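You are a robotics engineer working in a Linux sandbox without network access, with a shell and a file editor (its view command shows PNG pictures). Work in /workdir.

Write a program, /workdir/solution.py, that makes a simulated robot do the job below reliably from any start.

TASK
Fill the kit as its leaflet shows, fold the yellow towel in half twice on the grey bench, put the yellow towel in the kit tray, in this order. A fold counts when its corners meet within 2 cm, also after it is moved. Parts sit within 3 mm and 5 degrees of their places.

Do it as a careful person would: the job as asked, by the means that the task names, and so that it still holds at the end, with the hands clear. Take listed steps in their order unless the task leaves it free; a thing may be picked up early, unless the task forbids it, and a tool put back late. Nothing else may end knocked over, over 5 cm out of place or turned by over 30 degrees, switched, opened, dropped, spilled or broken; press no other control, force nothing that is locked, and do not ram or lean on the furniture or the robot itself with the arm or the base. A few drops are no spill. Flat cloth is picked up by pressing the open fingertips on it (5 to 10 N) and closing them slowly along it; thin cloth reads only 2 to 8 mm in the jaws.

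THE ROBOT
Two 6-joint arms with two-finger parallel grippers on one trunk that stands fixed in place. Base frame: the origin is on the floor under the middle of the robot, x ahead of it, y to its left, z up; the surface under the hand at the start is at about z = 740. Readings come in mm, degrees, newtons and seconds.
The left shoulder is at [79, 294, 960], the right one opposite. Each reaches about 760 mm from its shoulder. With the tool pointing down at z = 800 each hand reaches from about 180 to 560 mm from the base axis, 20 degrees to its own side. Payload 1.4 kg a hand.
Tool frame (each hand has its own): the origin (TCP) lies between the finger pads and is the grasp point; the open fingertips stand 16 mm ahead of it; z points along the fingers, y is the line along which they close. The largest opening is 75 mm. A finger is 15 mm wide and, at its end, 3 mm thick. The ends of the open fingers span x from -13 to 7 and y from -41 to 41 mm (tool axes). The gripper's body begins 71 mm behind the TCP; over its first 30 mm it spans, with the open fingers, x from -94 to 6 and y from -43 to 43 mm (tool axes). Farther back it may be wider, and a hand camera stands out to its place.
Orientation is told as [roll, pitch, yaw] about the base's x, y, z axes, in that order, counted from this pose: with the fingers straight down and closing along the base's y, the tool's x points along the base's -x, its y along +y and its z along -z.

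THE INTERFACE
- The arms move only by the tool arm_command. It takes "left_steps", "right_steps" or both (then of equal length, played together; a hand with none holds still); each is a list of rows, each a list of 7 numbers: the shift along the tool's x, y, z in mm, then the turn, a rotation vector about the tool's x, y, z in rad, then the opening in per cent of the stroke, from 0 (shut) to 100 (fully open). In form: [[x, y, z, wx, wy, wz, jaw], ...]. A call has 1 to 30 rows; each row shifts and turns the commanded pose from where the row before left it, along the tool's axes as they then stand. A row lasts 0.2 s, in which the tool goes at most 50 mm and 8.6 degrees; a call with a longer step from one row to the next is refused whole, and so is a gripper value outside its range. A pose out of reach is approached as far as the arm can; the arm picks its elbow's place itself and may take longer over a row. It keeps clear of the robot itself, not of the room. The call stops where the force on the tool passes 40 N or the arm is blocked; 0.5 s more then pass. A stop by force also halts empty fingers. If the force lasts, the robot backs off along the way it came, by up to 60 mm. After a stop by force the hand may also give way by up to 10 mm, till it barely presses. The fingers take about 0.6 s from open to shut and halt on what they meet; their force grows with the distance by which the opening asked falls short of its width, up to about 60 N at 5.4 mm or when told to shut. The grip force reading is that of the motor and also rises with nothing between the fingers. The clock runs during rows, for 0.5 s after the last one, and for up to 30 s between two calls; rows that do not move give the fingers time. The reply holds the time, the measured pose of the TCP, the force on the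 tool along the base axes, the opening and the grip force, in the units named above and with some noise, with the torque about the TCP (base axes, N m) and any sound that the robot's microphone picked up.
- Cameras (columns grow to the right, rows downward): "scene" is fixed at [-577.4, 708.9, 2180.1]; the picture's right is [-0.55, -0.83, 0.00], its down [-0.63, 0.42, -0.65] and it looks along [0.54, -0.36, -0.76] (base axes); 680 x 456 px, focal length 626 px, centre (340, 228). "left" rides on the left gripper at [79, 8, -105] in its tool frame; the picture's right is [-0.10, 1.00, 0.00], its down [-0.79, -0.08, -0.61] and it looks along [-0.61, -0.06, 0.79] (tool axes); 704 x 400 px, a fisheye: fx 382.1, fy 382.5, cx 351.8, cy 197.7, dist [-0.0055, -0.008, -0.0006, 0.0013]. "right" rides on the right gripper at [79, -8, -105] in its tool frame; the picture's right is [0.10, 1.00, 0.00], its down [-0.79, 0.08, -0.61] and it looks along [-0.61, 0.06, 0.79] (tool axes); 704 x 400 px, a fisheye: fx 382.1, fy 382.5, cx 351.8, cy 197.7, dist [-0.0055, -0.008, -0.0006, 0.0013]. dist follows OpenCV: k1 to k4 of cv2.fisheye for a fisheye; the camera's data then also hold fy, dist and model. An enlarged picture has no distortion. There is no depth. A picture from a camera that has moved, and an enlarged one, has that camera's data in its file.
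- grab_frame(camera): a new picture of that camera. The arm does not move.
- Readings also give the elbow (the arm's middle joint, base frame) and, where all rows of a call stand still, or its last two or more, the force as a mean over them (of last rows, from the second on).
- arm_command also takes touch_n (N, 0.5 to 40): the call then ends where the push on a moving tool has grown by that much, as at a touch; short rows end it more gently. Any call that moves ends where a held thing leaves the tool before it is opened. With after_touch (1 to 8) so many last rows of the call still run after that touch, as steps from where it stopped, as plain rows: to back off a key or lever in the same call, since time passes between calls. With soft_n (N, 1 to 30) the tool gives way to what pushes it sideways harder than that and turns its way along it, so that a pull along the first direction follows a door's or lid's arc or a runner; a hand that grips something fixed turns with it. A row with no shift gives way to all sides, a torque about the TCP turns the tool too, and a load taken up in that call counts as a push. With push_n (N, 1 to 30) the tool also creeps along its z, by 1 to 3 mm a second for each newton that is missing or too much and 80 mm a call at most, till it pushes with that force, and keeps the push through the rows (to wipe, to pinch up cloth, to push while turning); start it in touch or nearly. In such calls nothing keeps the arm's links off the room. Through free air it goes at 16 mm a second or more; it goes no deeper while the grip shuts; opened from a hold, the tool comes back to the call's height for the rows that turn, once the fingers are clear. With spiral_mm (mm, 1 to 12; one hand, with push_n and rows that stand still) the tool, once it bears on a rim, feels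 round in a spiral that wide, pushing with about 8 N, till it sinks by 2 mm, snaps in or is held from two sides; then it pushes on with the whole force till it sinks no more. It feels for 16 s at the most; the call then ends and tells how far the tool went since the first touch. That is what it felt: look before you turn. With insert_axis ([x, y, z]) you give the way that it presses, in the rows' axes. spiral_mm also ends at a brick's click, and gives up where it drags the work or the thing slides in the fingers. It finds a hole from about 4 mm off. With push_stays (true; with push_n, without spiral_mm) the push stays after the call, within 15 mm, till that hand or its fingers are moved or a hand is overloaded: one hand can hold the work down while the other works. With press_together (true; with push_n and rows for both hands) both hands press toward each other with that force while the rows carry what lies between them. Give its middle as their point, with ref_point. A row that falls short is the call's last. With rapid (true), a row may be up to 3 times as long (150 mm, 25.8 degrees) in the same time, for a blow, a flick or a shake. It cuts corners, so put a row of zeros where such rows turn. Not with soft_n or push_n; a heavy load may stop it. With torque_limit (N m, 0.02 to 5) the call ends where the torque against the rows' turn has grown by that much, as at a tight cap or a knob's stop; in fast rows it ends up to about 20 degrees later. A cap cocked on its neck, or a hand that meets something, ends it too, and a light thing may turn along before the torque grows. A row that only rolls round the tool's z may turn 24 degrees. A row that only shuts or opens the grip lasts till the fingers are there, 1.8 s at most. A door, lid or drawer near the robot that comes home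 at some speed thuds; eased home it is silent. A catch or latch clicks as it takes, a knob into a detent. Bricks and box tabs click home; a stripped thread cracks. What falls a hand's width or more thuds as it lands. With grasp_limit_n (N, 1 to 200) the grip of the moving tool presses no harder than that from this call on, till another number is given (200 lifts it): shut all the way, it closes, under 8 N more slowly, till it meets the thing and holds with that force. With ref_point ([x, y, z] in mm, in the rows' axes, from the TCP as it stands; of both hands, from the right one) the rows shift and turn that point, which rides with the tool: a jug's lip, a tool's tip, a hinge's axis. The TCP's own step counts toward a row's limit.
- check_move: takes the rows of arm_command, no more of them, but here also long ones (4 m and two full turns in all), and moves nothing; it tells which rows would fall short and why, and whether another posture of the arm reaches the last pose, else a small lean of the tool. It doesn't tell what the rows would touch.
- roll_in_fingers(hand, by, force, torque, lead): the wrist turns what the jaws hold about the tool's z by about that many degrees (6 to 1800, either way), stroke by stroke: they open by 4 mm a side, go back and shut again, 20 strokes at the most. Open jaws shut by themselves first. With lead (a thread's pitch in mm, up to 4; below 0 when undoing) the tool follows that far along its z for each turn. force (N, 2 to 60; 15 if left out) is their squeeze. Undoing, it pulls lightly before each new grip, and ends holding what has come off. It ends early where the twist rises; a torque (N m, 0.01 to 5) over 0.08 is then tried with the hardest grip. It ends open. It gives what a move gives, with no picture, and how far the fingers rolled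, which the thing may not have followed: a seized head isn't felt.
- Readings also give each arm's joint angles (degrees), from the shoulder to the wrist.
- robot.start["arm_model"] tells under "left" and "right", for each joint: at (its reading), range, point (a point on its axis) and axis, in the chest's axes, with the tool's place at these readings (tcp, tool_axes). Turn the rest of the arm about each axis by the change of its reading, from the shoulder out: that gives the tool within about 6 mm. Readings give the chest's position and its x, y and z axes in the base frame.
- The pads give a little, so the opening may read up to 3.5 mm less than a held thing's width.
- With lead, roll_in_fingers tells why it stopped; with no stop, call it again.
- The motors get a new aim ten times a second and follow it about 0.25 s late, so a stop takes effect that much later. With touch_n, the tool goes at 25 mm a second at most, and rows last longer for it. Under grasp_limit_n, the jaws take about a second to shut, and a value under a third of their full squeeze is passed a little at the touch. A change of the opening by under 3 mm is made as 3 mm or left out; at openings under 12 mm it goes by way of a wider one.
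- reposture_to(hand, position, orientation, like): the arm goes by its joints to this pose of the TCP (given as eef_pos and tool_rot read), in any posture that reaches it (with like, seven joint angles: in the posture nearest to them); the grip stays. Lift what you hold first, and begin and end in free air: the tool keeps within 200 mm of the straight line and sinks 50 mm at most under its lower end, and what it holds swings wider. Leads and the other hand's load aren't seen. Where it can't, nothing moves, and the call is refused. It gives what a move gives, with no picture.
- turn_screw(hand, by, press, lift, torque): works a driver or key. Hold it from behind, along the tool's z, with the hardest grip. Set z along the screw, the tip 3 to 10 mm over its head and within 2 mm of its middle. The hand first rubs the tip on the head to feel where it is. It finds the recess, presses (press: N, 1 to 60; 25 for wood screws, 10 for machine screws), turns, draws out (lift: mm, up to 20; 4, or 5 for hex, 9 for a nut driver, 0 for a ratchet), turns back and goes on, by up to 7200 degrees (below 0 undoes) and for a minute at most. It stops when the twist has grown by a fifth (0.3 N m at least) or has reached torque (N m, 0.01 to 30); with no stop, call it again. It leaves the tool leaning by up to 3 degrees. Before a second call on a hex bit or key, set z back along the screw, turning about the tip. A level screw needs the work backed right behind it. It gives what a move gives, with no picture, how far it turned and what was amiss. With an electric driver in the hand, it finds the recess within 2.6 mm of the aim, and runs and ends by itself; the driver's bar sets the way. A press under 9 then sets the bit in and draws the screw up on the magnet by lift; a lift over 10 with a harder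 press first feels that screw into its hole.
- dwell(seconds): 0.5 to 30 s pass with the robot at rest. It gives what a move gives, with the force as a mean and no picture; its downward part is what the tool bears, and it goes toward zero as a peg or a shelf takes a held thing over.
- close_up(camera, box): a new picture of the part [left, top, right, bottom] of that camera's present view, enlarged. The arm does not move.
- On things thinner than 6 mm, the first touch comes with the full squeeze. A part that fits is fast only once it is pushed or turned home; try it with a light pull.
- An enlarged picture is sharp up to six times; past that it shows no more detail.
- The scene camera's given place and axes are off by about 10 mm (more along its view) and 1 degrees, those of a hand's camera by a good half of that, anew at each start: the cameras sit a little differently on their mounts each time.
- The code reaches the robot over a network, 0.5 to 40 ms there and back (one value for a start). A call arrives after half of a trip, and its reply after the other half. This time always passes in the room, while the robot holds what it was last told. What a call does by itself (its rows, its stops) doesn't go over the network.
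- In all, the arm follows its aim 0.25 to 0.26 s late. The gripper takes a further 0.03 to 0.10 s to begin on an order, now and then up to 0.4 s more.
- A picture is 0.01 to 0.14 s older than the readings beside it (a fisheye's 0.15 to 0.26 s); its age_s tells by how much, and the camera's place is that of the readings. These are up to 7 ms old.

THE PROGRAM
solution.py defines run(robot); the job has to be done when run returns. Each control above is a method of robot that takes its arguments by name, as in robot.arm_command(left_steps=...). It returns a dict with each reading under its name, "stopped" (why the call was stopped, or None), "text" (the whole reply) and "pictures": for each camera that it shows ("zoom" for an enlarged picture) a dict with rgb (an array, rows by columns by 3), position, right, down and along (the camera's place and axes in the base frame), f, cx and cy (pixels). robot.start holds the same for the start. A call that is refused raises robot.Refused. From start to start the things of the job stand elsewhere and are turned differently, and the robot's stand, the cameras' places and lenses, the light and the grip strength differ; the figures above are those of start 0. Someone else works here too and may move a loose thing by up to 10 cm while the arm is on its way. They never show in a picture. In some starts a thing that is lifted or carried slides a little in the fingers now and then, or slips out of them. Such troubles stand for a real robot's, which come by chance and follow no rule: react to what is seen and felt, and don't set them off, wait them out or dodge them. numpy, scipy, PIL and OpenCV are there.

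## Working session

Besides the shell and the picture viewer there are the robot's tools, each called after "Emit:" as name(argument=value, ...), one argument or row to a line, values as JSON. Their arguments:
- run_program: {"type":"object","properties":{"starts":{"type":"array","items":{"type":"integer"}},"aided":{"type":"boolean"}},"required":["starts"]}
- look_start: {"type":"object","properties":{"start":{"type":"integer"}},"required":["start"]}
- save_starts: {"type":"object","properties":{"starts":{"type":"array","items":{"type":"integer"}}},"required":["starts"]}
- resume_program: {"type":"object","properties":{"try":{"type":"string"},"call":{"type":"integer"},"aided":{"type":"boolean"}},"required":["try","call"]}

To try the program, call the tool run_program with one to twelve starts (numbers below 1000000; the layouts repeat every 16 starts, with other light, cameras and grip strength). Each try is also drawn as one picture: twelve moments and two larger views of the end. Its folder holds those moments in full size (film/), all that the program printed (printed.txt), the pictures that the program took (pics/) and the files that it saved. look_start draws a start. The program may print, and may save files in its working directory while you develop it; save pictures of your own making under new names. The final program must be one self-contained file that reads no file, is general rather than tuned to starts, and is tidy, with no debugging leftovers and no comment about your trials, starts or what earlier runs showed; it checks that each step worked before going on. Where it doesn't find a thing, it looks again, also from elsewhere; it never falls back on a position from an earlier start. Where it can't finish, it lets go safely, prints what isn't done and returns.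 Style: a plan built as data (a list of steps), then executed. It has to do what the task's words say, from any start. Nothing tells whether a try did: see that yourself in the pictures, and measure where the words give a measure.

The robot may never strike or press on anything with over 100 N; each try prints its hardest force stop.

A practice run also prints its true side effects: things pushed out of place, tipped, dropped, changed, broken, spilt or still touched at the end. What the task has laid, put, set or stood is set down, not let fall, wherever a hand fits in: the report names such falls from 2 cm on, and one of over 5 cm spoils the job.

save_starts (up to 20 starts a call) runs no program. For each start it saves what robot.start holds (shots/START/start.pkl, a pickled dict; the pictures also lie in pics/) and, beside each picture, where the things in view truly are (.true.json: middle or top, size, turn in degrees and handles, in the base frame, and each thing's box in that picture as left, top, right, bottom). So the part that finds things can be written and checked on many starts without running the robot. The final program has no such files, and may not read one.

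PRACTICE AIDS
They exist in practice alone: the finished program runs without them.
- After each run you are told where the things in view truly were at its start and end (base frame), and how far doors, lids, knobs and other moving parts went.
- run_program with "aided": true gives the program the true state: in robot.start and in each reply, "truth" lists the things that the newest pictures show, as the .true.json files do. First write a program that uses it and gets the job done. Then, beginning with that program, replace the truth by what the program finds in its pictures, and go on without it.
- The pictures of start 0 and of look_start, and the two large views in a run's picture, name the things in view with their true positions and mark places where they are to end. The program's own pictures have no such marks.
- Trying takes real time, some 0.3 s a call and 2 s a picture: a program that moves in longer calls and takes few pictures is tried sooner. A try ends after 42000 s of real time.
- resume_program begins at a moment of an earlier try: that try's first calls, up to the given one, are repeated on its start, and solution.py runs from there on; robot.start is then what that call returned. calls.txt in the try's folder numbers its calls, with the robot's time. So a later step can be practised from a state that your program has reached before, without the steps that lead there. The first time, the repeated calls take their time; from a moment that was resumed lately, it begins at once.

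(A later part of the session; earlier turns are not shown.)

```bash
cd /workdir && cat src/a_base.py
```

```text
"""Fill the printing kit, fold the yellow towel twice and lay it in the kit tray.

Lengths are in mm. Places are given in the bench frame: its origin lies on the bench under the
middle of the tray as first found, x points to the tray's empty bay, y to the left and z up.
"""
import copy
import itertools
import re
from collections import Counter
from dataclasses import dataclass
from typing import Callable

import cv2
import numpy as np
from scipy import ndimage
from scipy.optimize import least_squares, linear_sum_assignment
from scipy.spatial.transform import Rotation

HANDS = ("left", "right")
BENCH_HEIGHT = 740.0
STROKE = 75.0
FINGERTIP = 16.0
LONGEST_ROW = (49.0, 8.4)
UP = np.array([0.0, 0.0, 1.0])
FINGERS_DOWN = np.diag([-1.0, 1.0, -1.0])


class Failure(Exception):
    """A step that could not be done."""


# ---------------------------------------------------------------- geometry

def turn(vector):
    return Rotation.from_rotvec(vector).as_matrix()


def turn_vector(matrix):
    return Rotation.from_matrix(matrix).as_rotvec()


def yawed(degrees):
    return turn(np.radians(degrees) * UP)


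def pose(position, axes=np.eye(3)):
    result = np.zeros(np.broadcast_shapes(np.shape(position)[:-1], axes.shape[:-2]) + (4, 4))
    result[..., :3, :3], result[..., :3, 3], result[..., 3, 3] = axes, position, 1
    return result


def twist(values):
    """The pose made of a shift and a rotation vector in degrees."""
    return pose(values[:3], turn(np.radians(values[3:])))


def inverse(frame):
    return np.linalg.inv(frame)


def apply(frame, points):
    return np.asarray(points, float) @ frame[:3, :3].T + frame[:3, 3]


def apply_each(frames, points):
    return points @ np.swapaxes(frames[..., :3, :3], -1, -2) + frames[..., None, :3, 3]


def shifted(frame, shift):
    return pose(shift) @ frame


def at_height(frame, z):
    return shifted(frame, (z - frame[2, 3]) * UP)


def blend(first, second, share):
    axes = first[:3, :3] @ turn(share * turn_vector(first[:3, :3].T @ second[:3, :3]))
    return pose(first[:3, 3] + share * (second[:3, 3] - first[:3, 3]), axes)


def gap(first, second):
    """Distance and angle (degrees) between two poses."""
    step = inverse(first) @ second
    return length(step[:3, 3]), np.degrees(length(turn_vector(step[:3, :3])))


def length(vector):
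    return np.linalg.norm(vector, axis=-1)


def unit(vector):
    return vector / (length(vector)[..., None] + 1e-12)


def outside(*excesses):
    """Distance from a box, given how far a point lies beyond each pair of its faces."""
    excess = np.stack(np.broadcast_arrays(*excesses), -1)
    return length(np.maximum(excess, 0)) + np.minimum(excess.max(-1), 0)


def left_of(vector):
    return np.stack([-vector[..., 1], vector[..., 0]], -1)


def heading(vector):
    return np.degrees(np.arctan2(vector[..., 1], vector[..., 0]))


def toward(degrees):
    return np.stack([np.cos(np.radians(degrees)), np.sin(np.radians(degrees))], -1)


def wrapped(degrees, period=360):
    return (degrees + period / 2) % period - period / 2


def raised(xy, z=0.0):
    xy = np.asarray(xy, float)[..., :2]
    return np.concatenate([xy, np.full(xy.shape[:-1] + (1,), z)], -1)


def levelled(frame):
    """The frame as it would stand upright on the bench."""
    return pose(raised(frame[:3, 3]), yawed(heading(frame[:3, 0])))


def grid(low, high, step):
    xs, ys = (np.arange(a, b + step / 2, step) for a, b in zip(low, high))
    return np.stack(np.meshgrid(xs, ys, indexing="ij"), -1)


def hand_axes(yaw, lean=0.0, roll=0.0):
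    """Fingers down, closing across `yaw`; they lean toward `yaw` and roll toward its left."""
    angles = np.stack(np.broadcast_arrays(yaw, roll, np.negative(lean)), -1)
    return Rotation.from_euler("ZXY", angles, degrees=True).as_matrix() @ FINGERS_DOWN


# ---------------------------------------------------------------- cameras

def sample(image, pixels):
    pixels = np.asarray(pixels, np.float32)
    rows = pixels.reshape(-1, 1, 2) if pixels.ndim == 2 else pixels
    values = cv2.remap(image, rows[..., 0], rows[..., 1], cv2.INTER_LINEAR)
    return values[:, 0] if pixels.ndim == 2 else values


def gripper_hulls(opening, back=58):
    """Corner points of both fingers and of their rail, in the tool frame."""
    inner = opening / 2
    finger = np.array([[7, inner, 16], [7, inner + 3, 16], [-13, inner, 16], [-13, inner + 3, 16],
                       [7, inner, -52], [7, inner + 28, -52], [-back, inner, -52], [-back, inner + 28, -52]])
    half = max(inner + 28, 45)
    rail = np.array(list(itertools.product((7, -94), np.linspace(-half, half, 5), (-56, -100))))
    return [finger, finger * [1, -1, 1], rail]


class View:
    """A picture with its lens and its camera's pose."""

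    def __init__(self, picture, frame=None):
        axes = np.array([picture["right"], picture["down"], picture["along"]]).T
        self.read_frame = pose(picture["position"], turn(turn_vector(axes)))
        self.frame = self.read_frame if frame is None else frame
        self.rgb = np.asarray(picture["rgb"], np.uint8)
        self.size = np.array(self.rgb.shape[1::-1])
        self.focal = np.array([picture["f"], picture.get("fy", picture["f"])])
        self.centre = np.array([picture["cx"], picture["cy"]]) - 0.5
        self.fisheye = np.r_[picture["dist"][::-1], 1] if picture.get("model") == "fisheye" else None
        self.clear = np.ones(self.rgb.shape[:2], np.float32)

    @property
    def eye(self):
        return self.frame[:3, 3]

    def pixels(self, local):
        """Pixels of points given in the camera's own axes."""
        if self.fisheye is None:
            return local[..., :2] / np.maximum(local[..., 2:], 1.0) * self.focal + self.centre
        angle = np.arctan2(length(local[..., :2]), local[..., 2])[..., None]
        return unit(local[..., :2]) * angle * np.polyval(self.fisheye, angle ** 2) * self.focal + self.centre

    def project(self, points):
        return self.pixels(apply(inverse(self.frame), points))

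    def rays(self, pixels):
        flat = (np.asarray(pixels, float) - self.centre) / self.focal
        radius = length(flat)[..., None]
        angle = np.arctan(radius)
        for _ in range(0 if self.fisheye is None else 6):
            angle = radius / np.polyval(self.fisheye, angle ** 2)
        return np.concatenate([unit(flat) * np.sin(angle), np.cos(angle)], -1) @ self.frame[:3, :3].T

    def onto(self, pixels, z):
        rays = self.rays(pixels)
        return self.eye + rays * (z - self.eye[2]) / np.minimum(rays[..., 2:], -1e-3)

    def hide(self, points, margin):
        """Mark the outline of these points as hidden."""
        hull = cv2.convexHull(np.clip(self.project(points), -9000, 9000).astype(np.int32))
        cv2.fillConvexPoly(self.clear, hull, 0)
        cv2.polylines(self.clear, [hull], True, 0, max(1, int(2 * margin)))

    def colours(self, points):
        """The colour seen at each point, and whether the point is in plain view."""
        pixels = self.project(points)
        return sample(self.rgb, pixels), sample(self.clear, pixels) > 0.99


# ---------------------------------------------------------------- arms

class Arm:
    """Kinematics of one arm, with the errors of its readings as learnt from its camera.

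    Angles are those of the six moving joints in radians, counted from a straight, level arm.
    """

    JOINTS = [0, 1, 3, 4, 5, 6]
    # Expected size of the errors: stand (mm, degrees), joints 2 to 6, camera mount, sag.
    ERROR_SIZE = np.array([60, 60, 4, 0.5, 0.5, 10, 0.5, 0.7, 3, 3, 3, 6, 6, 6, 0.5, 0.5, 0.5,
                           0.4, 0.4, 0.4, 0.3])
    USUAL_SAG = np.array([0.4, -0.2, 0.9, 0.4])
    STIFFNESS = np.array([80, 80, 80, 10, 10, 10]) * 1000.0
    FRICTION = np.radians([0.15, 0.4, 0.35, 0.28, 0.1, 0.2])
    # Balls (tool frame x, y, z, radius) that the robot keeps off its own body.
    GUARD = np.array([[x, side * y, z, radius] for side in (-1, 1) for x, y, z, radius in (
        (-9, 3, 4, 32), (-80, 27, -65, 27), (-5, 35, -58, 21), (-94, 18, -97, 8),
        (91, 9, -127, 12), (-45, 0, -168, 35))])
    # Radii of the same balls, of the wrist's two motors and of the arm behind them, that the two arms keep apart.
    BALL_RADII = np.array([15, 9, 9, 12, 17, 43] * 2 + [55, 53] + [40] * 4 + [55] * 3)

    def __init__(self, hand, start):
        model = start["arm_model"][hand]
        chest = np.array(start["chest position"])
        points = np.array(model["point"])[self.JOINTS] + chest
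        tool = pose(model["tcp"] + chest, turn(turn_vector(np.array(model["tool_axes"]).T)))
        wrist = points[5] + tool[:3, 2] * ((points[4] - points[5]) @ tool[:3, 2])
        self.hand = hand
        self.pivot = raised(points[0], points[1][2])
        self.links = length(np.diff([self.pivot, *points[1:4], wrist], axis=0))
        self.wrist = apply(inverse(tool), wrist)
        mirrored = -np.sign(model["axis"][0][2])
        travel = np.radians(np.array(model["range"]).T - model["at"])[:, self.JOINTS]
        self.limits = self.inverse_kinematics(tool) + np.sort(travel * [mirrored, 1, 1, 1, mirrored, mirrored], 0)
        self.lens = View(start["pictures"][hand])
        self.jaw = STROKE
        self.note(start)
        self.forget_command()
        self.read_mount = inverse(self.read_tool) @ self.lens.read_frame
        self.rough_stand = pose(-BENCH_HEIGHT * UP)
        self.set_errors(np.zeros(len(self.ERROR_SIZE)))
        self.calibrated = False

    def note(self, reply):
        if self.hand + "_eef_pos" in reply:
            axes = Rotation.from_euler("xyz", reply[self.hand + "_tool_rot"], degrees=True).as_matrix()
            self.read_tool = pose(reply[self.hand + "_eef_pos"], axes @ FINGERS_DOWN)
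            self.width, self.squeeze = reply[self.hand + "_width"], reply[self.hand + "_grip_force"]

    def forget_command(self):
        self.command, self.lead = self.read_tool, np.zeros(6)

    def rows_through(self, tools, openings):
        """Command rows through these poses, one each; every joint is led by as much as friction holds it back."""
        commands, last = [self.command], self.inverse_kinematics(self.command) - self.lead
        for angles in self.allowed(self.angles_for(np.array(tools))):
            self.lead, last = np.clip(self.lead + 4 * (angles - last), -self.FRICTION, self.FRICTION), angles
            command = self.forward_kinematics(angles + self.lead)
            commands.append(blend(commands[-1], command, 1 / max(1, *np.divide(gap(commands[-1], command), LONGEST_ROW))))
        self.command = commands[-1]
        steps = inverse(commands[:-1]) @ commands[1:]
        jaws = np.broadcast_to(openings, len(tools)) * 100 / STROKE
        rows = np.c_[steps[:, :3, 3], turn_vector(steps[:, :3, :3]), np.clip(jaws, 0, 100)]
        return np.where(abs(rows) < 1e-8, 0, rows)

    def set_errors(self, errors):
        self.errors = errors
        self.stand = self.rough_stand @ pose(self.pivot) @ twist(errors[:6]) @ pose(-self.pivot)
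        self.offsets = np.radians(np.r_[0, errors[6:11]])
        self.mount = self.read_mount @ twist(errors[11:17])
        self.sag = np.radians(self.USUAL_SAG + errors[17:])

    def inverse_kinematics(self, tool):
        wrist = tool[..., :3, :3] @ self.wrist + tool[..., :3, 3] - self.pivot
        azimuth = np.arctan2(wrist[..., 1], wrist[..., 0])
        axes = turn(-azimuth[..., None] * UP) @ tool[..., :3, :3] @ FINGERS_DOWN
        pitch = np.arctan2(axes[..., 0, 2], axes[..., 2, 2]) + np.pi / 2
        offset, upper, fore, hand = self.links
        out = length(wrist[..., :2]) - offset - hand * np.cos(pitch)
        down = -wrist[..., 2] - hand * np.sin(pitch)
        elbow = np.arccos(np.clip((out ** 2 + down ** 2 - upper ** 2 - fore ** 2) / (2 * upper * fore), -1, 1))
        shoulder = np.arctan2(down, out) - np.arctan2(fore * np.sin(elbow), upper + fore * np.cos(elbow))
        return np.stack([-azimuth, shoulder, elbow, pitch - shoulder - elbow,
                         -np.arcsin(np.clip(axes[..., 1, 2], -1, 1)),
                         np.arctan2(axes[..., 1, 0], axes[..., 1, 1])], -1)

    def forward_kinematics(self, angles):
        slopes = np.cumsum(angles[..., 1:4], -1)
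        out, down = self.links[0] + np.cos(slopes) @ self.links[1:], np.sin(slopes) @ self.links[1:]
        wrist = np.stack([out * np.cos(angles[..., 0]), -out * np.sin(angles[..., 0]), -down], -1)
        hand = Rotation.from_euler("YXZ", np.concatenate([slopes[..., 2:] - np.pi / 2, angles[..., 4:]], -1))
        axes = turn(-angles[..., :1] * UP) @ hand.as_matrix() @ FINGERS_DOWN
        return pose(self.pivot + wrist - axes @ self.wrist, axes)

    def deviation(self, angles):
        """True joint angles less the read ones."""
        levers = np.cos(np.cumsum(angles[..., 1:4], -1))
        side, pitch = angles[..., 4], angles[..., 1:4].sum(-1)
        loads = np.stack([levers @ [1, 0.7, 0.3] - 1, levers[..., 1:] @ [1, 0.4] - 1,
                          levers[..., 2] * (0.4 + 0.6 * np.cos(side)), -np.sin(side) * np.sin(pitch)], -1)
        result = np.zeros_like(angles) + self.offsets
        result[..., 1:5] += self.sag * loads
        return result

    def true_pose(self, read_tool):
        angles = self.inverse_kinematics(read_tool)
        return self.stand @ self.forward_kinematics(angles + self.deviation(angles))

    def angles_for(self, tool):
        """The joint readings at which the tool truly has this pose."""
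        angles = self.inverse_kinematics(inverse(self.stand) @ tool)
        return angles - self.deviation(angles - self.deviation(angles))

    def allowed(self, angles):
        """The nearest angles that keep off the joints' ends and off a stretched elbow."""
        return np.clip(angles, self.limits[0] + np.radians([1, 1, 22, 1, 1, 1]), self.limits[1] - np.radians(1))

    def slack(self, tool):
        """Degrees left to the nearest joint limit or to a stretched elbow; negative out of reach."""
        angles = self.angles_for(np.asarray(tool))
        room = np.minimum(angles - self.limits[0], self.limits[1] - angles).min(-1)
        return np.degrees(np.minimum(room, angles[..., 2] - np.radians(16)))

    def body_room(self, tool):
        """Distance of the hand from the robot's own platform, shoulders and mast."""
        x, y, z = np.moveaxis(apply_each(inverse(self.stand) @ tool, self.GUARD[:, :3]), -1, 0)
        platform = outside(x - 158, abs(y) - 432, abs(z - 828) - 33)
        shoulders = outside(np.hypot(x - 60, abs(y) - 300) - 55, abs(z - 920) - 60)
        return (np.min([platform, shoulders, np.hypot(x, y) - 60], 0) - self.GUARD[:, 3]).min(-1)

    def balls(self, tools):
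        """The middles of the balls that cover the hand and the arm, for each tool pose."""
        angles = self.angles_for(tools)
        slopes = np.cumsum(angles[:, 1:4], -1)
        slopes = np.c_[slopes, slopes[:, 2] - np.pi / 2]
        stations = np.subtract.outer([4, 2.15, 1.8, 1.6, 1.4, 1.2, 1, 0.75, 0.5], np.arange(4))
        links = (np.r_[self.links[1:], 64] * np.clip(stations, 0, 1)).T
        out, down = self.links[0] + np.cos(slopes) @ links, np.sin(slopes) @ links
        forearm = np.stack([out * np.cos(angles[:, :1]), -out * np.sin(angles[:, :1]), -down], -1)
        return np.concatenate([apply_each(tools, self.GUARD[:, :3]), apply(self.stand, self.pivot + forearm)], 1)

    def preloaded(self, tool, force):
        """The pose to aim at so that the fingertips, held at `tool`, exert this force."""
        angles = self.angles_for(tool)
        tips = self.true_pose(self.forward_kinematics(angles + 1e-4 * np.eye(7, 6))) @ [0, 0, FINGERTIP, 1]
        torques = (tips[:6, :3] - tips[6, :3]) @ force / 1e-4
        return self.true_pose(self.forward_kinematics(angles + torques / self.STIFFNESS))

    @property
    def tool(self):
        return self.true_pose(self.read_tool)

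    @property
    def aim(self):
        """Where the tool was last sent."""
        return self.true_pose(self.forward_kinematics(self.inverse_kinematics(self.command) - self.lead))

    @property
    def shoulder(self):
        return apply(self.stand, self.pivot)

    def bearing(self, point):
        return heading(np.asarray(point)[..., :2] - self.shoulder[:2])

    def outline(self, opening):
        """Points on the outside of the hand and its camera, in the tool frame."""
        camera = self.mount[:3, 3] + np.array(list(itertools.product((-18, 22), (-20, 20), (-24, 8))))
        wrist = self.wrist + np.array(list(itertools.product((-55, 55), (-55, 55), (0,))))
        return np.vstack(gripper_hulls(opening) + [camera, wrist])

    def joint_path(self, tools):
        """Poses a row apart that lead through these poses with the joints turning evenly."""
        corners = self.allowed(self.angles_for(np.array(tools)))
        angles = np.vstack([np.linspace(*ends, 200) for ends in zip(corners, corners[1:])])
        fine = self.true_pose(self.forward_kinematics(angles))
        steps = inverse(fine[:-1]) @ fine[1:]
        effort = np.cumsum(np.maximum(length(steps[:, :3, 3]) / 38, length(turn_vector(steps[:, :3, :3])) / 0.11))
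        return fine[1:][np.searchsorted(effort, np.linspace(0, effort[-1], int(effort[-1]) + 2)[1:])]

    def calibrate(self, sightings):
        """Fit the errors to pairs of read and true camera poses; returns each pair's misfit."""
        read, true = (np.array(frames) for frames in zip(*sightings))
        if len(sightings) == 1:
            self.rough_stand = levelled(true[0]) @ inverse(levelled(read[0])) @ pose(-BENCH_HEIGHT * UP)
        ahead = pose([0, 0, 220])

        def misfits(errors):
            self.set_errors(errors)
            off = inverse(true @ ahead) @ self.true_pose(read @ inverse(self.read_mount)) @ self.mount @ ahead
            return np.c_[off[:, :3, 3] / 0.5, np.degrees(turn_vector(off[:, :3, :3])) / 0.15]

        def residuals(errors):
            return np.r_[misfits(errors).ravel(), errors / self.ERROR_SIZE]

        best = least_squares(residuals, self.errors, x_scale=self.ERROR_SIZE, method="lm", ftol=1e-4)
        return np.sqrt(np.mean(misfits(best.x) ** 2, 1))


def arms_apart(first, second):
    """The room between two arms, each given with its tool poses, for every pair of poses."""
    ones, others = (arm.balls(tools) for arm, tools in (first, second))
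    distances = length(ones[:, None, :, None] - others[:, None])
    return (distances - np.add.outer(Arm.BALL_RADII, Arm.BALL_RADII)).min((2, 3))


class Rig:
    """Moves the arms and takes pictures, all in the bench frame."""

    def __init__(self, robot):
        self.robot = robot
        self.left, self.right = self.arms = [Arm(hand, robot.start) for hand in HANDS]

    def other(self, arm):
        return self.right if arm is self.left else self.left

    def call(self, control, **arguments):
        reply = getattr(self.robot, control)(**arguments)
        for arm in self.arms:
            arm.note(reply)
        return reply

    def play(self, rows, **options):
        """Send rows for one or both arms; returns why they were stopped, if they were."""
        steps = {arm.hand + "_steps": values.tolist() for arm, values in rows.items()}
        reply = self.call("arm_command", **steps, **options)
        for arm, values in rows.items():
            arm.jaw = values[-1, 6] * STROKE / 100
        for arm in self.arms:
            if reply["stopped"] or re.search(f"{arm.hand} hand.*out of reach", reply["text"]):
                arm.forget_command()
        return reply["stopped"]

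    def follow(self, paths, openings=None, **options):
        """Take each arm through its poses, a row each; cloth that brushes off the fingers does not end the move."""
        done, count = 0, max(map(len, paths.values()))
        jaws = openings or {arm: [arm.jaw] * count for arm in paths}
        while done < count:
            part = slice(done, done + 30)
            stopped = self.play({arm: arm.rows_through(paths[arm][part], jaws[arm][part]) for arm in paths}, **options)
            loss = re.search(r"row (\d+).*left the tool", stopped or "")
            if stopped and not loss:
                return
            done += max(int(loss[1]) - 1, 1) if loss else 30

    def move(self, paths, step=39.0, rest=0, **options):
        """Take each arm in straight lines through its poses, the arms keeping time."""
        corners = {arm: [arm.aim, *path] for arm, path in paths.items()}
        fine = {arm: [] for arm in paths}
        for k in range(max(map(len, paths.values()))):
            spans = np.array([gap(*path[k:k + 2]) for path in corners.values()])
            count = max(1, int(np.ceil((spans / [step, 6.5]).max())))
            for arm, path in corners.items():
                fine[arm] += [blend(*path[k:k + 2], (i + 1) / count) for i in range(count)]
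        self.follow({arm: path + path[-1:] * rest for arm, path in fine.items()}, **options)

    def settle(self, goals, tolerance=1.5, tries=3):
        """Make up for what friction leaves undone."""
        for _ in range(tries):
            misses = {arm: (goal - arm.tool)[:3, 3] for arm, goal in goals.items()}
            SETTLE.append(round(float(max(map(length, misses.values()))), 1))
            if max(map(length, misses.values())) <= tolerance:
                return
            self.move({arm: [shifted(arm.aim, 0.7 * miss)] for arm, miss in misses.items()}, step=3, rest=1)

    def set_jaws(self, openings, **options):
        self.play({arm: np.array([[0] * 6 + [100 * openings[arm] / STROKE]] * 2) for arm in openings}, **options)

    def bear_down(self, arms, newtons):
        """Press on what the hands touch with this force."""
        self.move({arm: [arm.preloaded(arm.tool, -newtons * UP)] for arm in arms}, step=6, rest=1)

    def look(self, arm, at=None):
        """A picture from the hand's camera, enlarged round the points `at` if given."""
        if at is None:
            picture = self.call("grab_frame", camera=arm.hand)["pictures"][arm.hand]
        else:
            pixels = arm.lens.pixels(apply(inverse(arm.tool @ arm.mount), at))
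            low = np.clip(pixels.min(0), 0, arm.lens.size - 40)
            high = np.clip(pixels.max(0), low + 40, arm.lens.size)
            box = [int(value) for value in (*low, *high)]
            picture = self.call("close_up", camera=arm.hand, box=box)["pictures"]["zoom"]
        view = View(picture)
        view.frame = arm.tool @ arm.mount @ inverse(arm.read_tool @ arm.read_mount) @ view.read_frame
        for hull in gripper_hulls(arm.width):
            view.hide(apply(arm.tool, hull), view.focal[0] * (0.02 if arm.calibrated else 0.06))
        return view
```

```bash
cd /workdir && cat src/g_towel.py
```

```text
# ---------------------------------------------------------------- seeing the towel

TOWEL_SIDES = (315.0, 335.0)
TOWEL_SIDE = np.mean(TOWEL_SIDES)
# An outline's corners are rounded, so its diagonal falls a little short of the cloth's.
TOWEL_DIAGONAL = np.hypot(*TOWEL_SIDES) - 7
LAYER = 1.15
CELL = 2.0


@dataclass
class Corner:
    """A corner of an outline: its tip, where its two sides would meet, their angle and the heading that halves it."""

    tip: np.ndarray
    apex: np.ndarray
    angle: float
    inward: float

    @property
    def bluntness(self):
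        return float((self.tip - self.apex) @ toward(self.inward))

    @property
    def doubt(self):
        """How unlike one of the towel's own corners it is."""
        return abs(self.angle - 88) / (15 if self.angle > 88 else 30) + max(self.bluntness - 6, 0) / 5


class Shape:
    """The towel's outline on the bench: points a cell apart, running anticlockwise, and its share of the open towel's area."""

    def __init__(self, mask, origin, trailing, convex, ignored):
        self.trailing = trailing
        # White print at the hem can pass for bench and leave a notch.
        mask = cv2.morphologyEx(np.uint8(mask), cv2.MORPH_CLOSE, cv2.getStructuringElement(cv2.MORPH_ELLIPSE, (27, 27)), borderValue=0) | mask
        contours = cv2.findContours(mask, cv2.RETR_EXTERNAL, cv2.CHAIN_APPROX_NONE)[0]
        contour = max(contours, key=cv2.contourArea)
        contour = cv2.convexHull(contour, clockwise=True) if convex else contour
        points = origin + CELL * contour[:, 0, ::-1]
        run = np.cumsum(length(points - np.roll(points, 1, 0)))
        points = [np.interp(np.arange(0, run[-1], CELL), run, axis, period=run[-1]) for axis in points.T]
        self.points = ndimage.gaussian_filter1d(points, 1.2, mode="wrap").T
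        self.free = ~ndimage.maximum_filter(ignored, 7)[tuple(np.int32((self.points - origin) / CELL).T)]
        self.share = cv2.contourArea(contour) * (CELL / TOWEL_SIDE) ** 2

    def depth(self, points):
        """How far inside the outline each point lies."""
        return np.array([cv2.pointPolygonTest(np.float32(self.points), point, True) for point in points.tolist()])

    def chords(self, inset):
        """Pairs of places along the trailing rim, those first that span the longest straight piece of it.

        Cloth that has hung and been trailed ends in its own hems on that side, never in a crease.
        """
        places = grid(self.points.min(0), self.points.max(0), 3).reshape(-1, 2)
        places, chords = places[self.depth(places) > inset], []
        for outward, slack in itertools.product(self.trailing + np.arange(-76, 77, 4), (8, 20, 40, 70) if len(places) else ()):
            rim = places[places @ toward(outward) > (places @ toward(outward)).max() - slack]
            ends = rim[np.argmax(rim @ toward(outward + np.array([-65, 65])).T, 0)]
            span, depths = length(ends[1] - ends[0]), self.depth(np.linspace(*ends, 20)) - inset
            if span > 105:
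                chords.append((min(span, 840 - 2 * span) - 2.5 * depths.max() + depths.min(), ends))
        return [ends for _, ends in sorted(chords, key=lambda chord: -chord[0])]

    def corners(self):
        def chord(first, last):
            return unit(np.roll(self.points, -last, 0) - np.roll(self.points, -first, 0))

        bend = wrapped(heading(chord(0, 14)) - heading(chord(-14, 0)))
        corners = []
        for k in np.flatnonzero((bend > 28) & (bend == ndimage.maximum_filter1d(bend, 31, mode="wrap"))):
            near, before, after = np.roll(self.points, 12 - k, 0)[:25], chord(-28, -12)[k], chord(12, 28)[k]
            angle = 180 - wrapped(heading(after) - heading(before))
            inward = heading(after) + angle / 2
            apex = near[0] + before * np.linalg.lstsq(np.c_[before, after], near[-1] - near[0], rcond=0.1)[0][0]
            corners.append(Corner(near[np.argmin(near @ toward(inward))], apex, angle, inward))
        return corners

    def quadrangle(self):
        """The corners of the outline's rectangle, anticlockwise from the right end of the crease."""
        frame, size, _ = self.rectangle()
        apexes = apply(frame, raised(size / 2 * [[-1, -1], [1, -1], [1, 1], [-1, 1]]))[:, :2]
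        return [Corner(self.points[np.argmin(self.points @ toward(inward))], apex, 90, inward)
                for apex, inward in zip(apexes, heading(frame[:3, 0]) + np.arange(45, 360, 90))]

    def dog_ear(self, corner):
        """How much broader the outline is at this corner than a tip that lies out can make it."""
        end = self.points[(self.points - corner.tip) @ toward(corner.inward) < 6]
        return np.ptp(end @ toward(corner.inward + 90)) - 31

    def extent(self, frame, y):
        """Where the outline crosses the line that runs along the frame's x at this y."""
        points = apply(inverse(frame), raised(self.points))
        xs = points[abs(points[:, 1] - y) < 22, 0]
        return np.percentile(xs[xs < xs.mean()], 35), np.percentile(xs[xs > xs.mean()], 65)

    def rectangle(self):
        """The rectangle along the outline's sides: its frame, its size and how far the outline strays from it."""
        middle, size, yaw = cv2.minAreaRect(np.float32(self.points))

        def strays(values):
            x, y, _ = apply(inverse(pose(raised(values[:2]), yawed(values[2]))), raised(self.points[self.free])).T
            return outside(abs(x) - values[3] / 2, abs(y) - values[4] / 2)

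        usual = self.trailing + wrapped(yaw - self.trailing, 90)
        size = size[::-1] if round((yaw - usual) / 90) % 2 else size
        best = least_squares(strays, [*middle, usual, *size], loss="cauchy", f_scale=2.0).x
        return pose(raised(best[:2]), yawed(best[2])), best[3:], abs(strays(best)).max()


def local_mean(values, mask, spread):
    weights = cv2.GaussianBlur(np.float32(mask), (0, 0), spread / CELL)
    return cv2.GaussianBlur(np.float32(values * mask), (0, 0), spread / CELL) / (weights + 1e-9)


def towel_cells(work, view, cells, steepness):
    """Which cells of the bench this picture shows, and which of them the towel covers."""
    for order, frame in known_frames(work, None).items():
        view.hide(body_points(order.kind, frame, 3), 2)
    for arm in work.arms:
        for hull in gripper_hulls(arm.width) + [arm.outline(0)[-12:-4]]:
            if apply(inverse(view.frame) @ arm.tool, hull)[:, 2].min() > 40:
                view.hide(apply(arm.tool, hull), 6)
        for middle in arm.balls(arm.tool[None])[0, -7:]:
            if apply(inverse(view.frame), middle)[2] > 70:
                view.hide(middle + 55 * np.r_[view.frame[:3, :2].T, -view.frame[:3, :2].T], 6)
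    pixels, picture = view.project(cells), balanced(work, view)
    colours = sample(picture, pixels)
    seen = (sample(view.clear, pixels) > 0.99) & (unit(view.eye - cells)[..., 2] > steepness)
    seen &= work.leaflet_room(cells) > 4
    view.hide(tray_box(work.tray), 3)
    off_tray, off_bench = sample(view.clear, pixels) > 0.99, cells[..., 0] < BENCH[0, 0] + 4
    on_bench = seen & off_tray & ~off_bench
    saturation = length(chroma(colours)) * seen
    dyed = on_bench & (saturation > 0.55 * np.median(np.r_[saturation[on_bench & (saturation > 0.33)], 0.6]))
    dyed = cv2.morphologyEx(np.uint8(dyed), cv2.MORPH_OPEN, np.ones((3, 3))) > 0
    away = ndimage.distance_transform_edt(~dyed) * CELL
    red, green, blue = np.moveaxis(colours, -1, 0)
    white = np.zeros_like(dyed)
    for channel, brightest in zip((green, blue), picture.max((0, 1))[1:]):
        bench = local_mean(channel, on_bench & (away > 12), 20)
        white |= on_bench & (away < 22) & (channel > np.clip((bench + brightest) / 2, 1.06 * bench, 1.22 * bench))
    # The tray's wood is yellowish too, but pale where it is lit; the floor is as red as the towel's print.
    yellowness = np.maximum(green - blue, (red - green) * ~off_bench) * seen
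    cloth = dyed | white | (~on_bench & (yellowness > 0.62 * np.median(np.r_[yellowness[yellowness > 0.5], [0.8] * 500])))
    mended = cv2.morphologyEx(np.uint8(cloth), cv2.MORPH_CLOSE, cv2.getStructuringElement(cv2.MORPH_ELLIPSE, (31, 15)), borderValue=0)
    return seen, cloth | (seen & off_bench & (mended > 0))


def see_towel(work, level=2.0, convex=False, beyond=None, side=None):
    """Look at the towel from above, first where it is expected, till all its outline is seen.

    With the frame `beyond` the right hand stays where it is, and only the cloth ahead of that frame counts.
    With an arm as `side`, that arm looks aslant from its own side.
    """
    cells = raised(grid(*BENCH + [[-64, 4], [-4, -4]], CELL), level)
    ignored = np.zeros(cells.shape[:2], bool) if beyond is None else apply(inverse(beyond), cells)[..., 0] < 0
    unknown = (work.leaflet_room(cells) > 12) & (parts_room(work, cells, None) > 40) & ~ignored
    mask, votes = np.zeros(cells.shape[:2], bool), np.zeros(cells.shape[:2])
    wanted = work.towel_area
    for _ in range(10):
        wanted = wanted[work.random.permutation(len(wanted))[:80]]
        arm = work.left
        if beyond is None:
            arm = side or min(work.arms, key=lambda arm: length(wanted.mean(0) + [0, 200, 0] - arm.shoulder))
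            work.park(work.other(arm))
        if not work.face(arm, wanted, border=14, within=650, steepness=0.64 if side else 0.72, aslant=bool(side)).any() and mask.any():
            break
        work.tag = 'towel'
        seen, cloth = towel_cells(work, work.look(arm), cells, 0.55)
        votes, unknown = votes + 2 * cloth - seen, unknown & ~seen
        mask = ndimage.binary_fill_holes(ndimage.binary_closing(votes > 0, iterations=2)) & ~ignored
        labels, _ = ndimage.label(ndimage.binary_opening(mask, iterations=2))
        sizes = np.bincount(labels.ravel(), minlength=2)[1:] * CELL ** 2
        mask = (labels == np.argmax(sizes) + 1) & (sizes.max() > 2500)
        away = ndimage.distance_transform_edt(~mask) * CELL * mask.any()
        if (unknown & ~mask & (away < 7)).sum() < 10:
            break
        wanted = cells[unknown & (away < 70)]
    if not mask.any():
        raise Failure("the towel is nowhere to be seen")
    work.towel = Shape(mask, cells[0, 0, :2], work.towel_trailing, convex, ignored)
    work.towel_area = cells[(away > 10) & (away < 20)]
    VIEWS[-1].update(shape=work.towel.points)
    show(work)


def tip_heights(work):
    """How high the tip of each corner of the open towel stands, told by its shift between looks from both sides."""
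    shape, places, slants = work.towel, [], []
    for arm in work.arms[::-1]:
        see_towel(work, side=arm)
        eye = (arm.tool @ arm.mount)[:3, 3]
        places.append([corner.tip for corner in work.towel.quadrangle()])
        slants.append((places[-1] - eye[:2]) / eye[2])
    work.towel, parallax = shape, np.subtract(*slants)
    heights = (np.subtract(*places) * parallax).sum(1) / np.maximum(length(parallax), 0.7) ** 2
    log('heights', heights - np.sort(heights)[1], length(parallax), [c.apex.round() for c in shape.quadrangle()][:2], CC())
    return heights - np.sort(heights)[1]
```

```bash
cd /workdir && cat src/h_cloth.py
```

```text
# ---------------------------------------------------------------- handling cloth

PINCH_FORCE, PINCH_SPAN, PINCH_INSET = 7.0, 58.0, 36.0
# Turns of a hand about the axes of a hanger, those that disturb the cloth least coming first.
NUDGE_COST = np.array([1, 0.3, 1.3])
NUDGES = np.array(sorted(itertools.product(range(-72, 73, 8), repeat=3), key=lambda angles: length(NUDGE_COST * angles)))
IMPOSSIBLE = 1000


def tip_pose(place, axes):
    """The hand's pose with the lowest edge of its fingertips at this place."""
    drop = np.minimum(axes[..., 2, 0] * 7, axes[..., 2, 0] * -13)
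    return pose(place - FINGERTIP * axes[..., 2] - drop[..., None] * UP, axes)


def hand_room(work, arm, tools, opening=20.0):
    """How freely the hand can take each pose; negative where it cannot."""
    room = np.minimum(arm.slack(tools) - 2, arm.body_room(tools) - 8)
    shape = hand_points(arm, opening)
    points, margin = apply_each(tools[room > 0], shape), np.where(shape[:, 2] > -20, -10, 8)
    rooms = [points[..., 2] - margin, work.leaflet_room(points) - 10, work.tray_room(points) - margin / 2,
             parts_room(work, points, None) - 4]
    room[room > 0] = np.minimum(room[room > 0], np.min(rooms, (0, 2), initial=10))
    return room


def cheapest(choices):
    """Given each hand's poses with their costs: the best set in which the arms keep apart, and its cost."""
    picks = {arm: np.argsort(costs)[:90] for arm, (_, costs) in choices.items()}
    tools, costs = ([choices[arm][column][pick] for arm, pick in picks.items()] for column in (0, 1))
    total = costs[0]
    if len(choices) == 2:
        total = np.add.outer(*costs) + crowding(arms_apart(*zip(choices, tools)) / 3 - 7)
    best = np.unravel_index(np.argmin(total), total.shape)
    return {arm: poses[k] for arm, poses, k in zip(choices, tools, best)}, total[best]


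def crowding(room):
    """The cost of having so little room."""
    return 5 * np.maximum(5 - room, 0) + IMPOSSIBLE * (room <= 0)


def eased(work, tools, bar=np.eye(4)):
    """The poses nearest to these that the hands can take with their fingertips in the same places."""
    for count, enough in ((1, 15), (300, IMPOSSIBLE), (len(NUDGES), np.inf)):
        turns = bar[:3, :3] @ turn(np.radians(NUDGES[:count])) @ bar[:3, :3].T
        choices = {}
        for arm, tool in tools.items():
            poses = pose(apply(tool, FINGERTIP * UP), turns @ tool[:3, :3]) @ pose(-FINGERTIP * UP)
            choices[arm] = poses, length(NUDGES[:count] * NUDGE_COST) + crowding(hand_room(work, arm, poses))
        best, cost = cheapest(choices)
        if cost < enough:
            break
    return best


def glide(work, stations, step, rest=0, bar=np.eye(4)):
    """Take the fingertips through these sets of poses, the hands turning only as far as they must."""
    path = [{arm: arm.aim for arm in stations[0]}]
    for station in stations:
        tools = eased(work, station, bar)
        if max(gap(path[-1][arm], tools[arm])[1] for arm in tools) > 12:
            path.append(eased(work, {arm: blend(path[-1][arm], tools[arm], 0.5) for arm in tools}, bar))
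        path.append(tools)
    work.move({arm: [tools[arm] for tools in path[1:]] for arm in path[0]}, step, rest)
    if max(gap(arm.tool, tool)[0] for arm, tool in path[-1].items()) > 35:
        raise Failure("the hands did not get where they were sent")


def pinches(work, arm, place, axes, yaws):
    """Poses with their costs for a pinch along one of the headings `axes`, the middle one for choice.

    The hand faces roughly one of the `yaws`.
    """
    axis, yaw, lean = (values.ravel() for values in np.meshgrid(axes, yaws, np.arange(-30, 55, 3)))
    tools = tip_pose(place, hand_axes(axis + 90 * np.sign(wrapped(yaw - axis)), lean))
    room = np.minimum(hand_room(work, arm, tools, 55), arm.slack(shifted(tools, 40 * UP)))
    return tools, abs(lean) + 1.7 * abs(axis - np.mean(axes)) + 12 * abs(arm.angles_for(tools)[:, 5]) + crowding(room)


def plan_pinch(work, places, axes, yaws, play=0, hands=None):
    """The best hands and poses for pinches at one or two places on the bench, or None."""
    places, slews = raised(places), np.arange(-play, play + 1, 10)
    places[:, 2] = TRAY_FLOOR * (work.tray_room(places + UP) < 0)
    teams = [arms for arms in itertools.permutations(hands or work.arms, len(places))
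             if (places[0] - places[-1]) @ (arms[0].shoulder - arms[-1].shoulder) >= 0]
    plans = [cheapest({arm: pinches(work, arm, place, axis + slews, yaw)
                       for arm, place, axis, yaw in zip(arms, places, axes, yaws)}) for arms in teams]
    tools, cost = min(plans, key=lambda plan: plan[1])
    return tools if cost < IMPOSSIBLE else None


def holds(arm):
    return arm.squeeze > 1.2 and arm.width > 1.5


def hover(work, tools, opening):
    """Bring the open hands over these poses, each from its own side."""
    for arm in work.arms:
        if arm not in tools:
            work.park(arm)
    above = eased(work, {arm: work.outward(arm, shifted(tools[arm], 85 * UP), 120 * (len(tools) - 1)) for arm in tools})
    for arm in sorted(above, key=work.is_parked):
        arm.jaw = opening
        work.reach(arm, above[arm], 120)
    work.move({arm: [shifted(tool, 55 * UP)] for arm, tool in tools.items()}, step=20, rest=1)


def press(work, tools, tolerance):
    """Set the fingertips down on the cloth and press on it."""
    near = {arm: shifted(tool, 10 * UP) for arm, tool in tools.items()}
    work.move({arm: [tool] for arm, tool in near.items()}, step=20, rest=1)
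    work.settle(near, tolerance)
    work.move({arm: [shifted(arm.aim, -9 * UP)] for arm in tools}, step=6)
    work.bear_down(tools, PINCH_FORCE)
    log('press', *[(inverse(t) @ a.tool @ pose(16 * UP))[:3, 3] - 16 * UP for a, t in tools.items()])


def pinch(work, tools, opening=PINCH_SPAN, tolerance=20):
    """Gather the cloth into a ridge between the fingertips; a hand that misses tries again, opened wider."""
    hover(work, tools, opening)
    for _ in range(3):
        press(work, tools, tolerance)
        clamp(work, tools)
        tools = {arm: tool for arm, tool in tools.items() if not holds(arm)}
        if not tools:
            return
        full(work, *tools)
        work.move({arm: [shifted(tool, 25 * UP)] for arm, tool in tools.items()}, step=12)
        work.set_jaws({arm: STROKE for arm in tools})
    raise Failure("the fingers did not catch the cloth")


def work_jaws(work, arms, opening, anchor=None):
    """Take the jaws slowly to this opening; the finger nearer to the point `anchor` stays in its place."""
    count, paths, openings = int(max(abs(arm.jaw - opening) for arm in arms) / 4.4) + 1, {}, {}
    for arm in arms:
        way = arm.aim[:3, 1] * [1, 1, abs(arm.aim[2, 1]) > 0.4]
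        way *= 0 if anchor is None else np.sign(way @ (anchor - arm.aim[:3, 3]))
        openings[arm] = [*np.linspace(arm.jaw, opening, count)[1:], opening, opening]
        paths[arm] = [shifted(arm.aim, (arm.jaw - jaw) / 2 * way) for jaw in openings[arm]]
    work.follow(paths, openings, grasp_limit_n=9)


def clamp(work, arms, anchor=None):
    """Shut the jaws gently on the cloth, and harder where it resists."""
    work_jaws(work, arms, 0, anchor)
    log('pinch', *[(a.hand[0], a.width) for a in arms])
    wads = {arm: 0 for arm in arms if arm.width > 7}
    if wads:
        work.set_jaws(wads, grasp_limit_n=35)
        log('wad', *[a.width for a in wads])


class Hanger:
    """The hands that hold the cloth, moved as one rigid bar.

    The bar's frame lies midway between the fingertips, with y along the bar; the cloth trails along x.
    """

    def __init__(self, work, arms, trailing):
        tips = [apply(arm.tool, FINGERTIP * UP) for arm in arms]
        if len(tips) == 2:
            trailing += wrapped(heading(tips[0] - tips[1]) + 90 - trailing, 180)
        self.work = work
        self.frame = pose(raised(np.mean(tips, 0)), yawed(trailing))
        self.hands = {arm: inverse(at_height(self.frame, tip[2])) @ arm.tool for arm, tip in zip(arms, tips)}
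        self.sides = {arm: np.sign(round(apply(hand, FINGERTIP * UP)[1])) for arm, hand in self.hands.items()}

    @property
    def place(self):
        return self.frame[:2, 3]

    @property
    def loaded(self):
        return all(map(holds, self.hands))

    def go(self, frames, step=25.0, rest=0):
        """Carry the bar through these frames."""
        spans = [(*ends, int(max(np.divide(gap(*ends), (170, 35)))) + 1) for ends in zip([self.frame, *frames], frames)]
        frames = [blend(first, second, (k + 1) / count) for first, second, count in spans for k in range(count)]
        glide(self.work, [{arm: frame @ hand for arm, hand in self.hands.items()} for frame in frames], step, rest, frames[-1])
        self.frame = frames[-1]

    def widen(self, distance):
        self.hands = {arm: shifted(hand, [0, self.sides[arm] * distance / 2, 0]) for arm, hand in self.hands.items()}

    def tighten(self):
        """Draw the hands apart till the cloth holds them back; returns how far apart they are then."""
        for _ in range(10):
            self.widen(24)
            self.go([self.frame], 6, 1)
            asked, span = (length(np.subtract(*(apply(tool, FINGERTIP * UP) for tool in tools)))
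                           for tools in (self.hands.values(), [arm.tool for arm in self.hands]))
            if asked - span > 11 or not self.loaded:
                break
        log('taut', asked, span)
        self.widen(span - asked - 3)
        return span

    def trail(self, end, stations, step):
        """Trail the cloth onto the bench toward the frame `end`; a station is a distance from it, a height and a tilt."""
        frames = [end @ twist([x, 0, z, 0, -tilt, 0]) for x, z, tilt in stations]
        self.go(frames[:1], 22, 4)
        log('bar', tips(self.work, levelled(self.frame)), rel(levelled(self.frame)))
        say(self.work, 'hung')
        self.go(frames[1:], step, 1)
        say(self.work, 'laid')
        self.work.expect_towel(end, [-50, -180], [stations[0][1] + 20, 180])

    def withdraw(self):
        """Rise from the cloth and feel that none of it has stayed between the fingers."""
        self.widen(90)
        self.go([at_height(levelled(self.frame), 110)])
        self.work.set_jaws({arm: 0 for arm in self.hands}, grasp_limit_n=200)
        say(self.work, 'free')
        if any(map(holds, self.hands)):
            raise Failure("the cloth clings to the fingers")

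    def lay_out(self, end, hang, run):
        """Lay out cloth that hangs that far down over the distance `run`, and smooth out the pinched ridges.

        The hands come down toward the cloth, so that a drooping corner is not tucked under; that leaves a pleat.
        """
        self.work.hangings += 1
        beyond = end @ pose([40, 0, 0])
        tools = {arm: beyond @ hand for arm, hand in self.hands.items()}
        tools, _ = cheapest({arm: pinches(self.work, arm, raised(apply(tool, FINGERTIP * UP)),
                                          heading(tool[:3, 1]) + np.arange(-60, 61, 10), heading(tool[:3, 1]) - 90)
                             for arm, tool in tools.items()})
        log('release', told(tools))
        self.hands = {arm: inverse(beyond) @ tool for arm, tool in tools.items()}
        stations = [(run, hang + 30), (run - 30, hang - 10), (0.8 * hang, 0.75 * hang), (0.48 * hang, 0.45 * hang), (20, 55)]
        self.trail(end, [(min(x, run), z, 0) for x, z in stations], 25)
        self.widen(-16)
        self.go([end @ pose([30, 0, 36]), end @ pose([60, 0, 3])], 7)
        self.work.bear_down(self.hands, 4)
        work_jaws(self.work, self.hands, STROKE, apply(end, [hang, 0, 0]))
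        say(self.work, 'open')
        self.go([end @ pose(45 * UP)], 12)
        self.withdraw()

    def double(self, end, hang, run, tilt):
        """Lift cloth by its middle till its halves hang together, and draw it down flat over the distance `run`.

        The ends brush the bench for a long way first, so that no corner is tucked under.
        """
        self.go([at_height(self.frame, z) for z in (60, hang + 35)], 15)
        log('lifted', told({arm: arm.tool for arm in self.hands}), tips(self.work, levelled(self.frame)), rel(levelled(self.frame)))
        self.go([end @ pose([run, 0, hang + 30])], 22)
        stations = [(run, hang + 12, 0), (run - 20, hang - 3, 0), (run - 75, hang - 27, 0.2), (20, 18, 1), (0, 9, 1)]
        self.trail(end, np.array(stations) * [1, 1, tilt], 15)


def smooth(work, corners, slack, middle):
    """Draw two opposite corners of the open towel apart by `slack`, and brush their tips outward and flat.

    The corner that lies nearer to the point `middle` goes farther.
    """
    tips = np.array([corner.tip for corner in corners])
    ways = unit(tips - tips[::-1])
    axis = heading(ways[0])
    tools = plan_pinch(work, tips - 34 * ways, [axis] * 2, [(axis - 90, axis + 90)] * 2, 60)
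    if tools is None:
        raise Failure("the towel's corners cannot be reached")
    log('smooth', told(tools), round(slack))
    draws = np.clip(slack / 2 + ways @ (middle - tips.mean(0)), 0, slack)
    ends = draws + [44 if work.towel.dog_ear(corner) > 0 else 28 for corner in corners]

    def station(distances, z):
        shifts = raised(np.c_[distances] * ways, z)
        return eased(work, {arm: shifted(tool, shift) for (arm, tool), shift in zip(tools.items(), shifts)})

    def pressing(distances):
        return {arm: arm.preloaded(tool, -5 * UP) for arm, tool in station(distances, 0).items()}

    hover(work, tools, 0)
    for stations in ([station(0, 15), station(0, 2), pressing(0), pressing(0), pressing(draws)],
                     [station(draws, 6), station(ends + 2, 5), station(ends, 1), pressing(ends)]):
        work.move({arm: [poses[arm] for poses in stations] for arm in tools}, step=8, rest=1)
        say(work, 'stroked')
    glide(work, [station(ends, z) for z in (20, 90)], 20)


def uncurl(work, corner, span):
    """Brush a curled tip down and crease it the other way by a pinch of this span, so that it stays down."""
    way, narrow = raised(toward(corner.inward)), 10
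    place = raised(corner.apex) + (span + 5) * way
    tools = plan_pinch(work, [place], [corner.inward], [(corner.inward - 90, corner.inward + 90)], 30)
    if tools is None:
        raise Failure("the towel's corners cannot be reached")
    log('uncurl', span, told(tools), corner.apex)
    hover(work, tools, narrow)
    work.move({arm: [shifted(tool, 7 * UP)] for arm, tool in tools.items()}, step=20, rest=1)
    work_jaws(work, tools, span, place + 100 * way)
    press(work, {arm: shifted(tool, (narrow - span) / 2 * way) for arm, tool in tools.items()}, 2)
    for opening in (4, span + 5):
        full(work, *tools)
        work_jaws(work, tools, opening, place + 100 * way)
    work.move({arm: [shifted(arm.tool, 50 * UP)] for arm in tools}, step=10)
```

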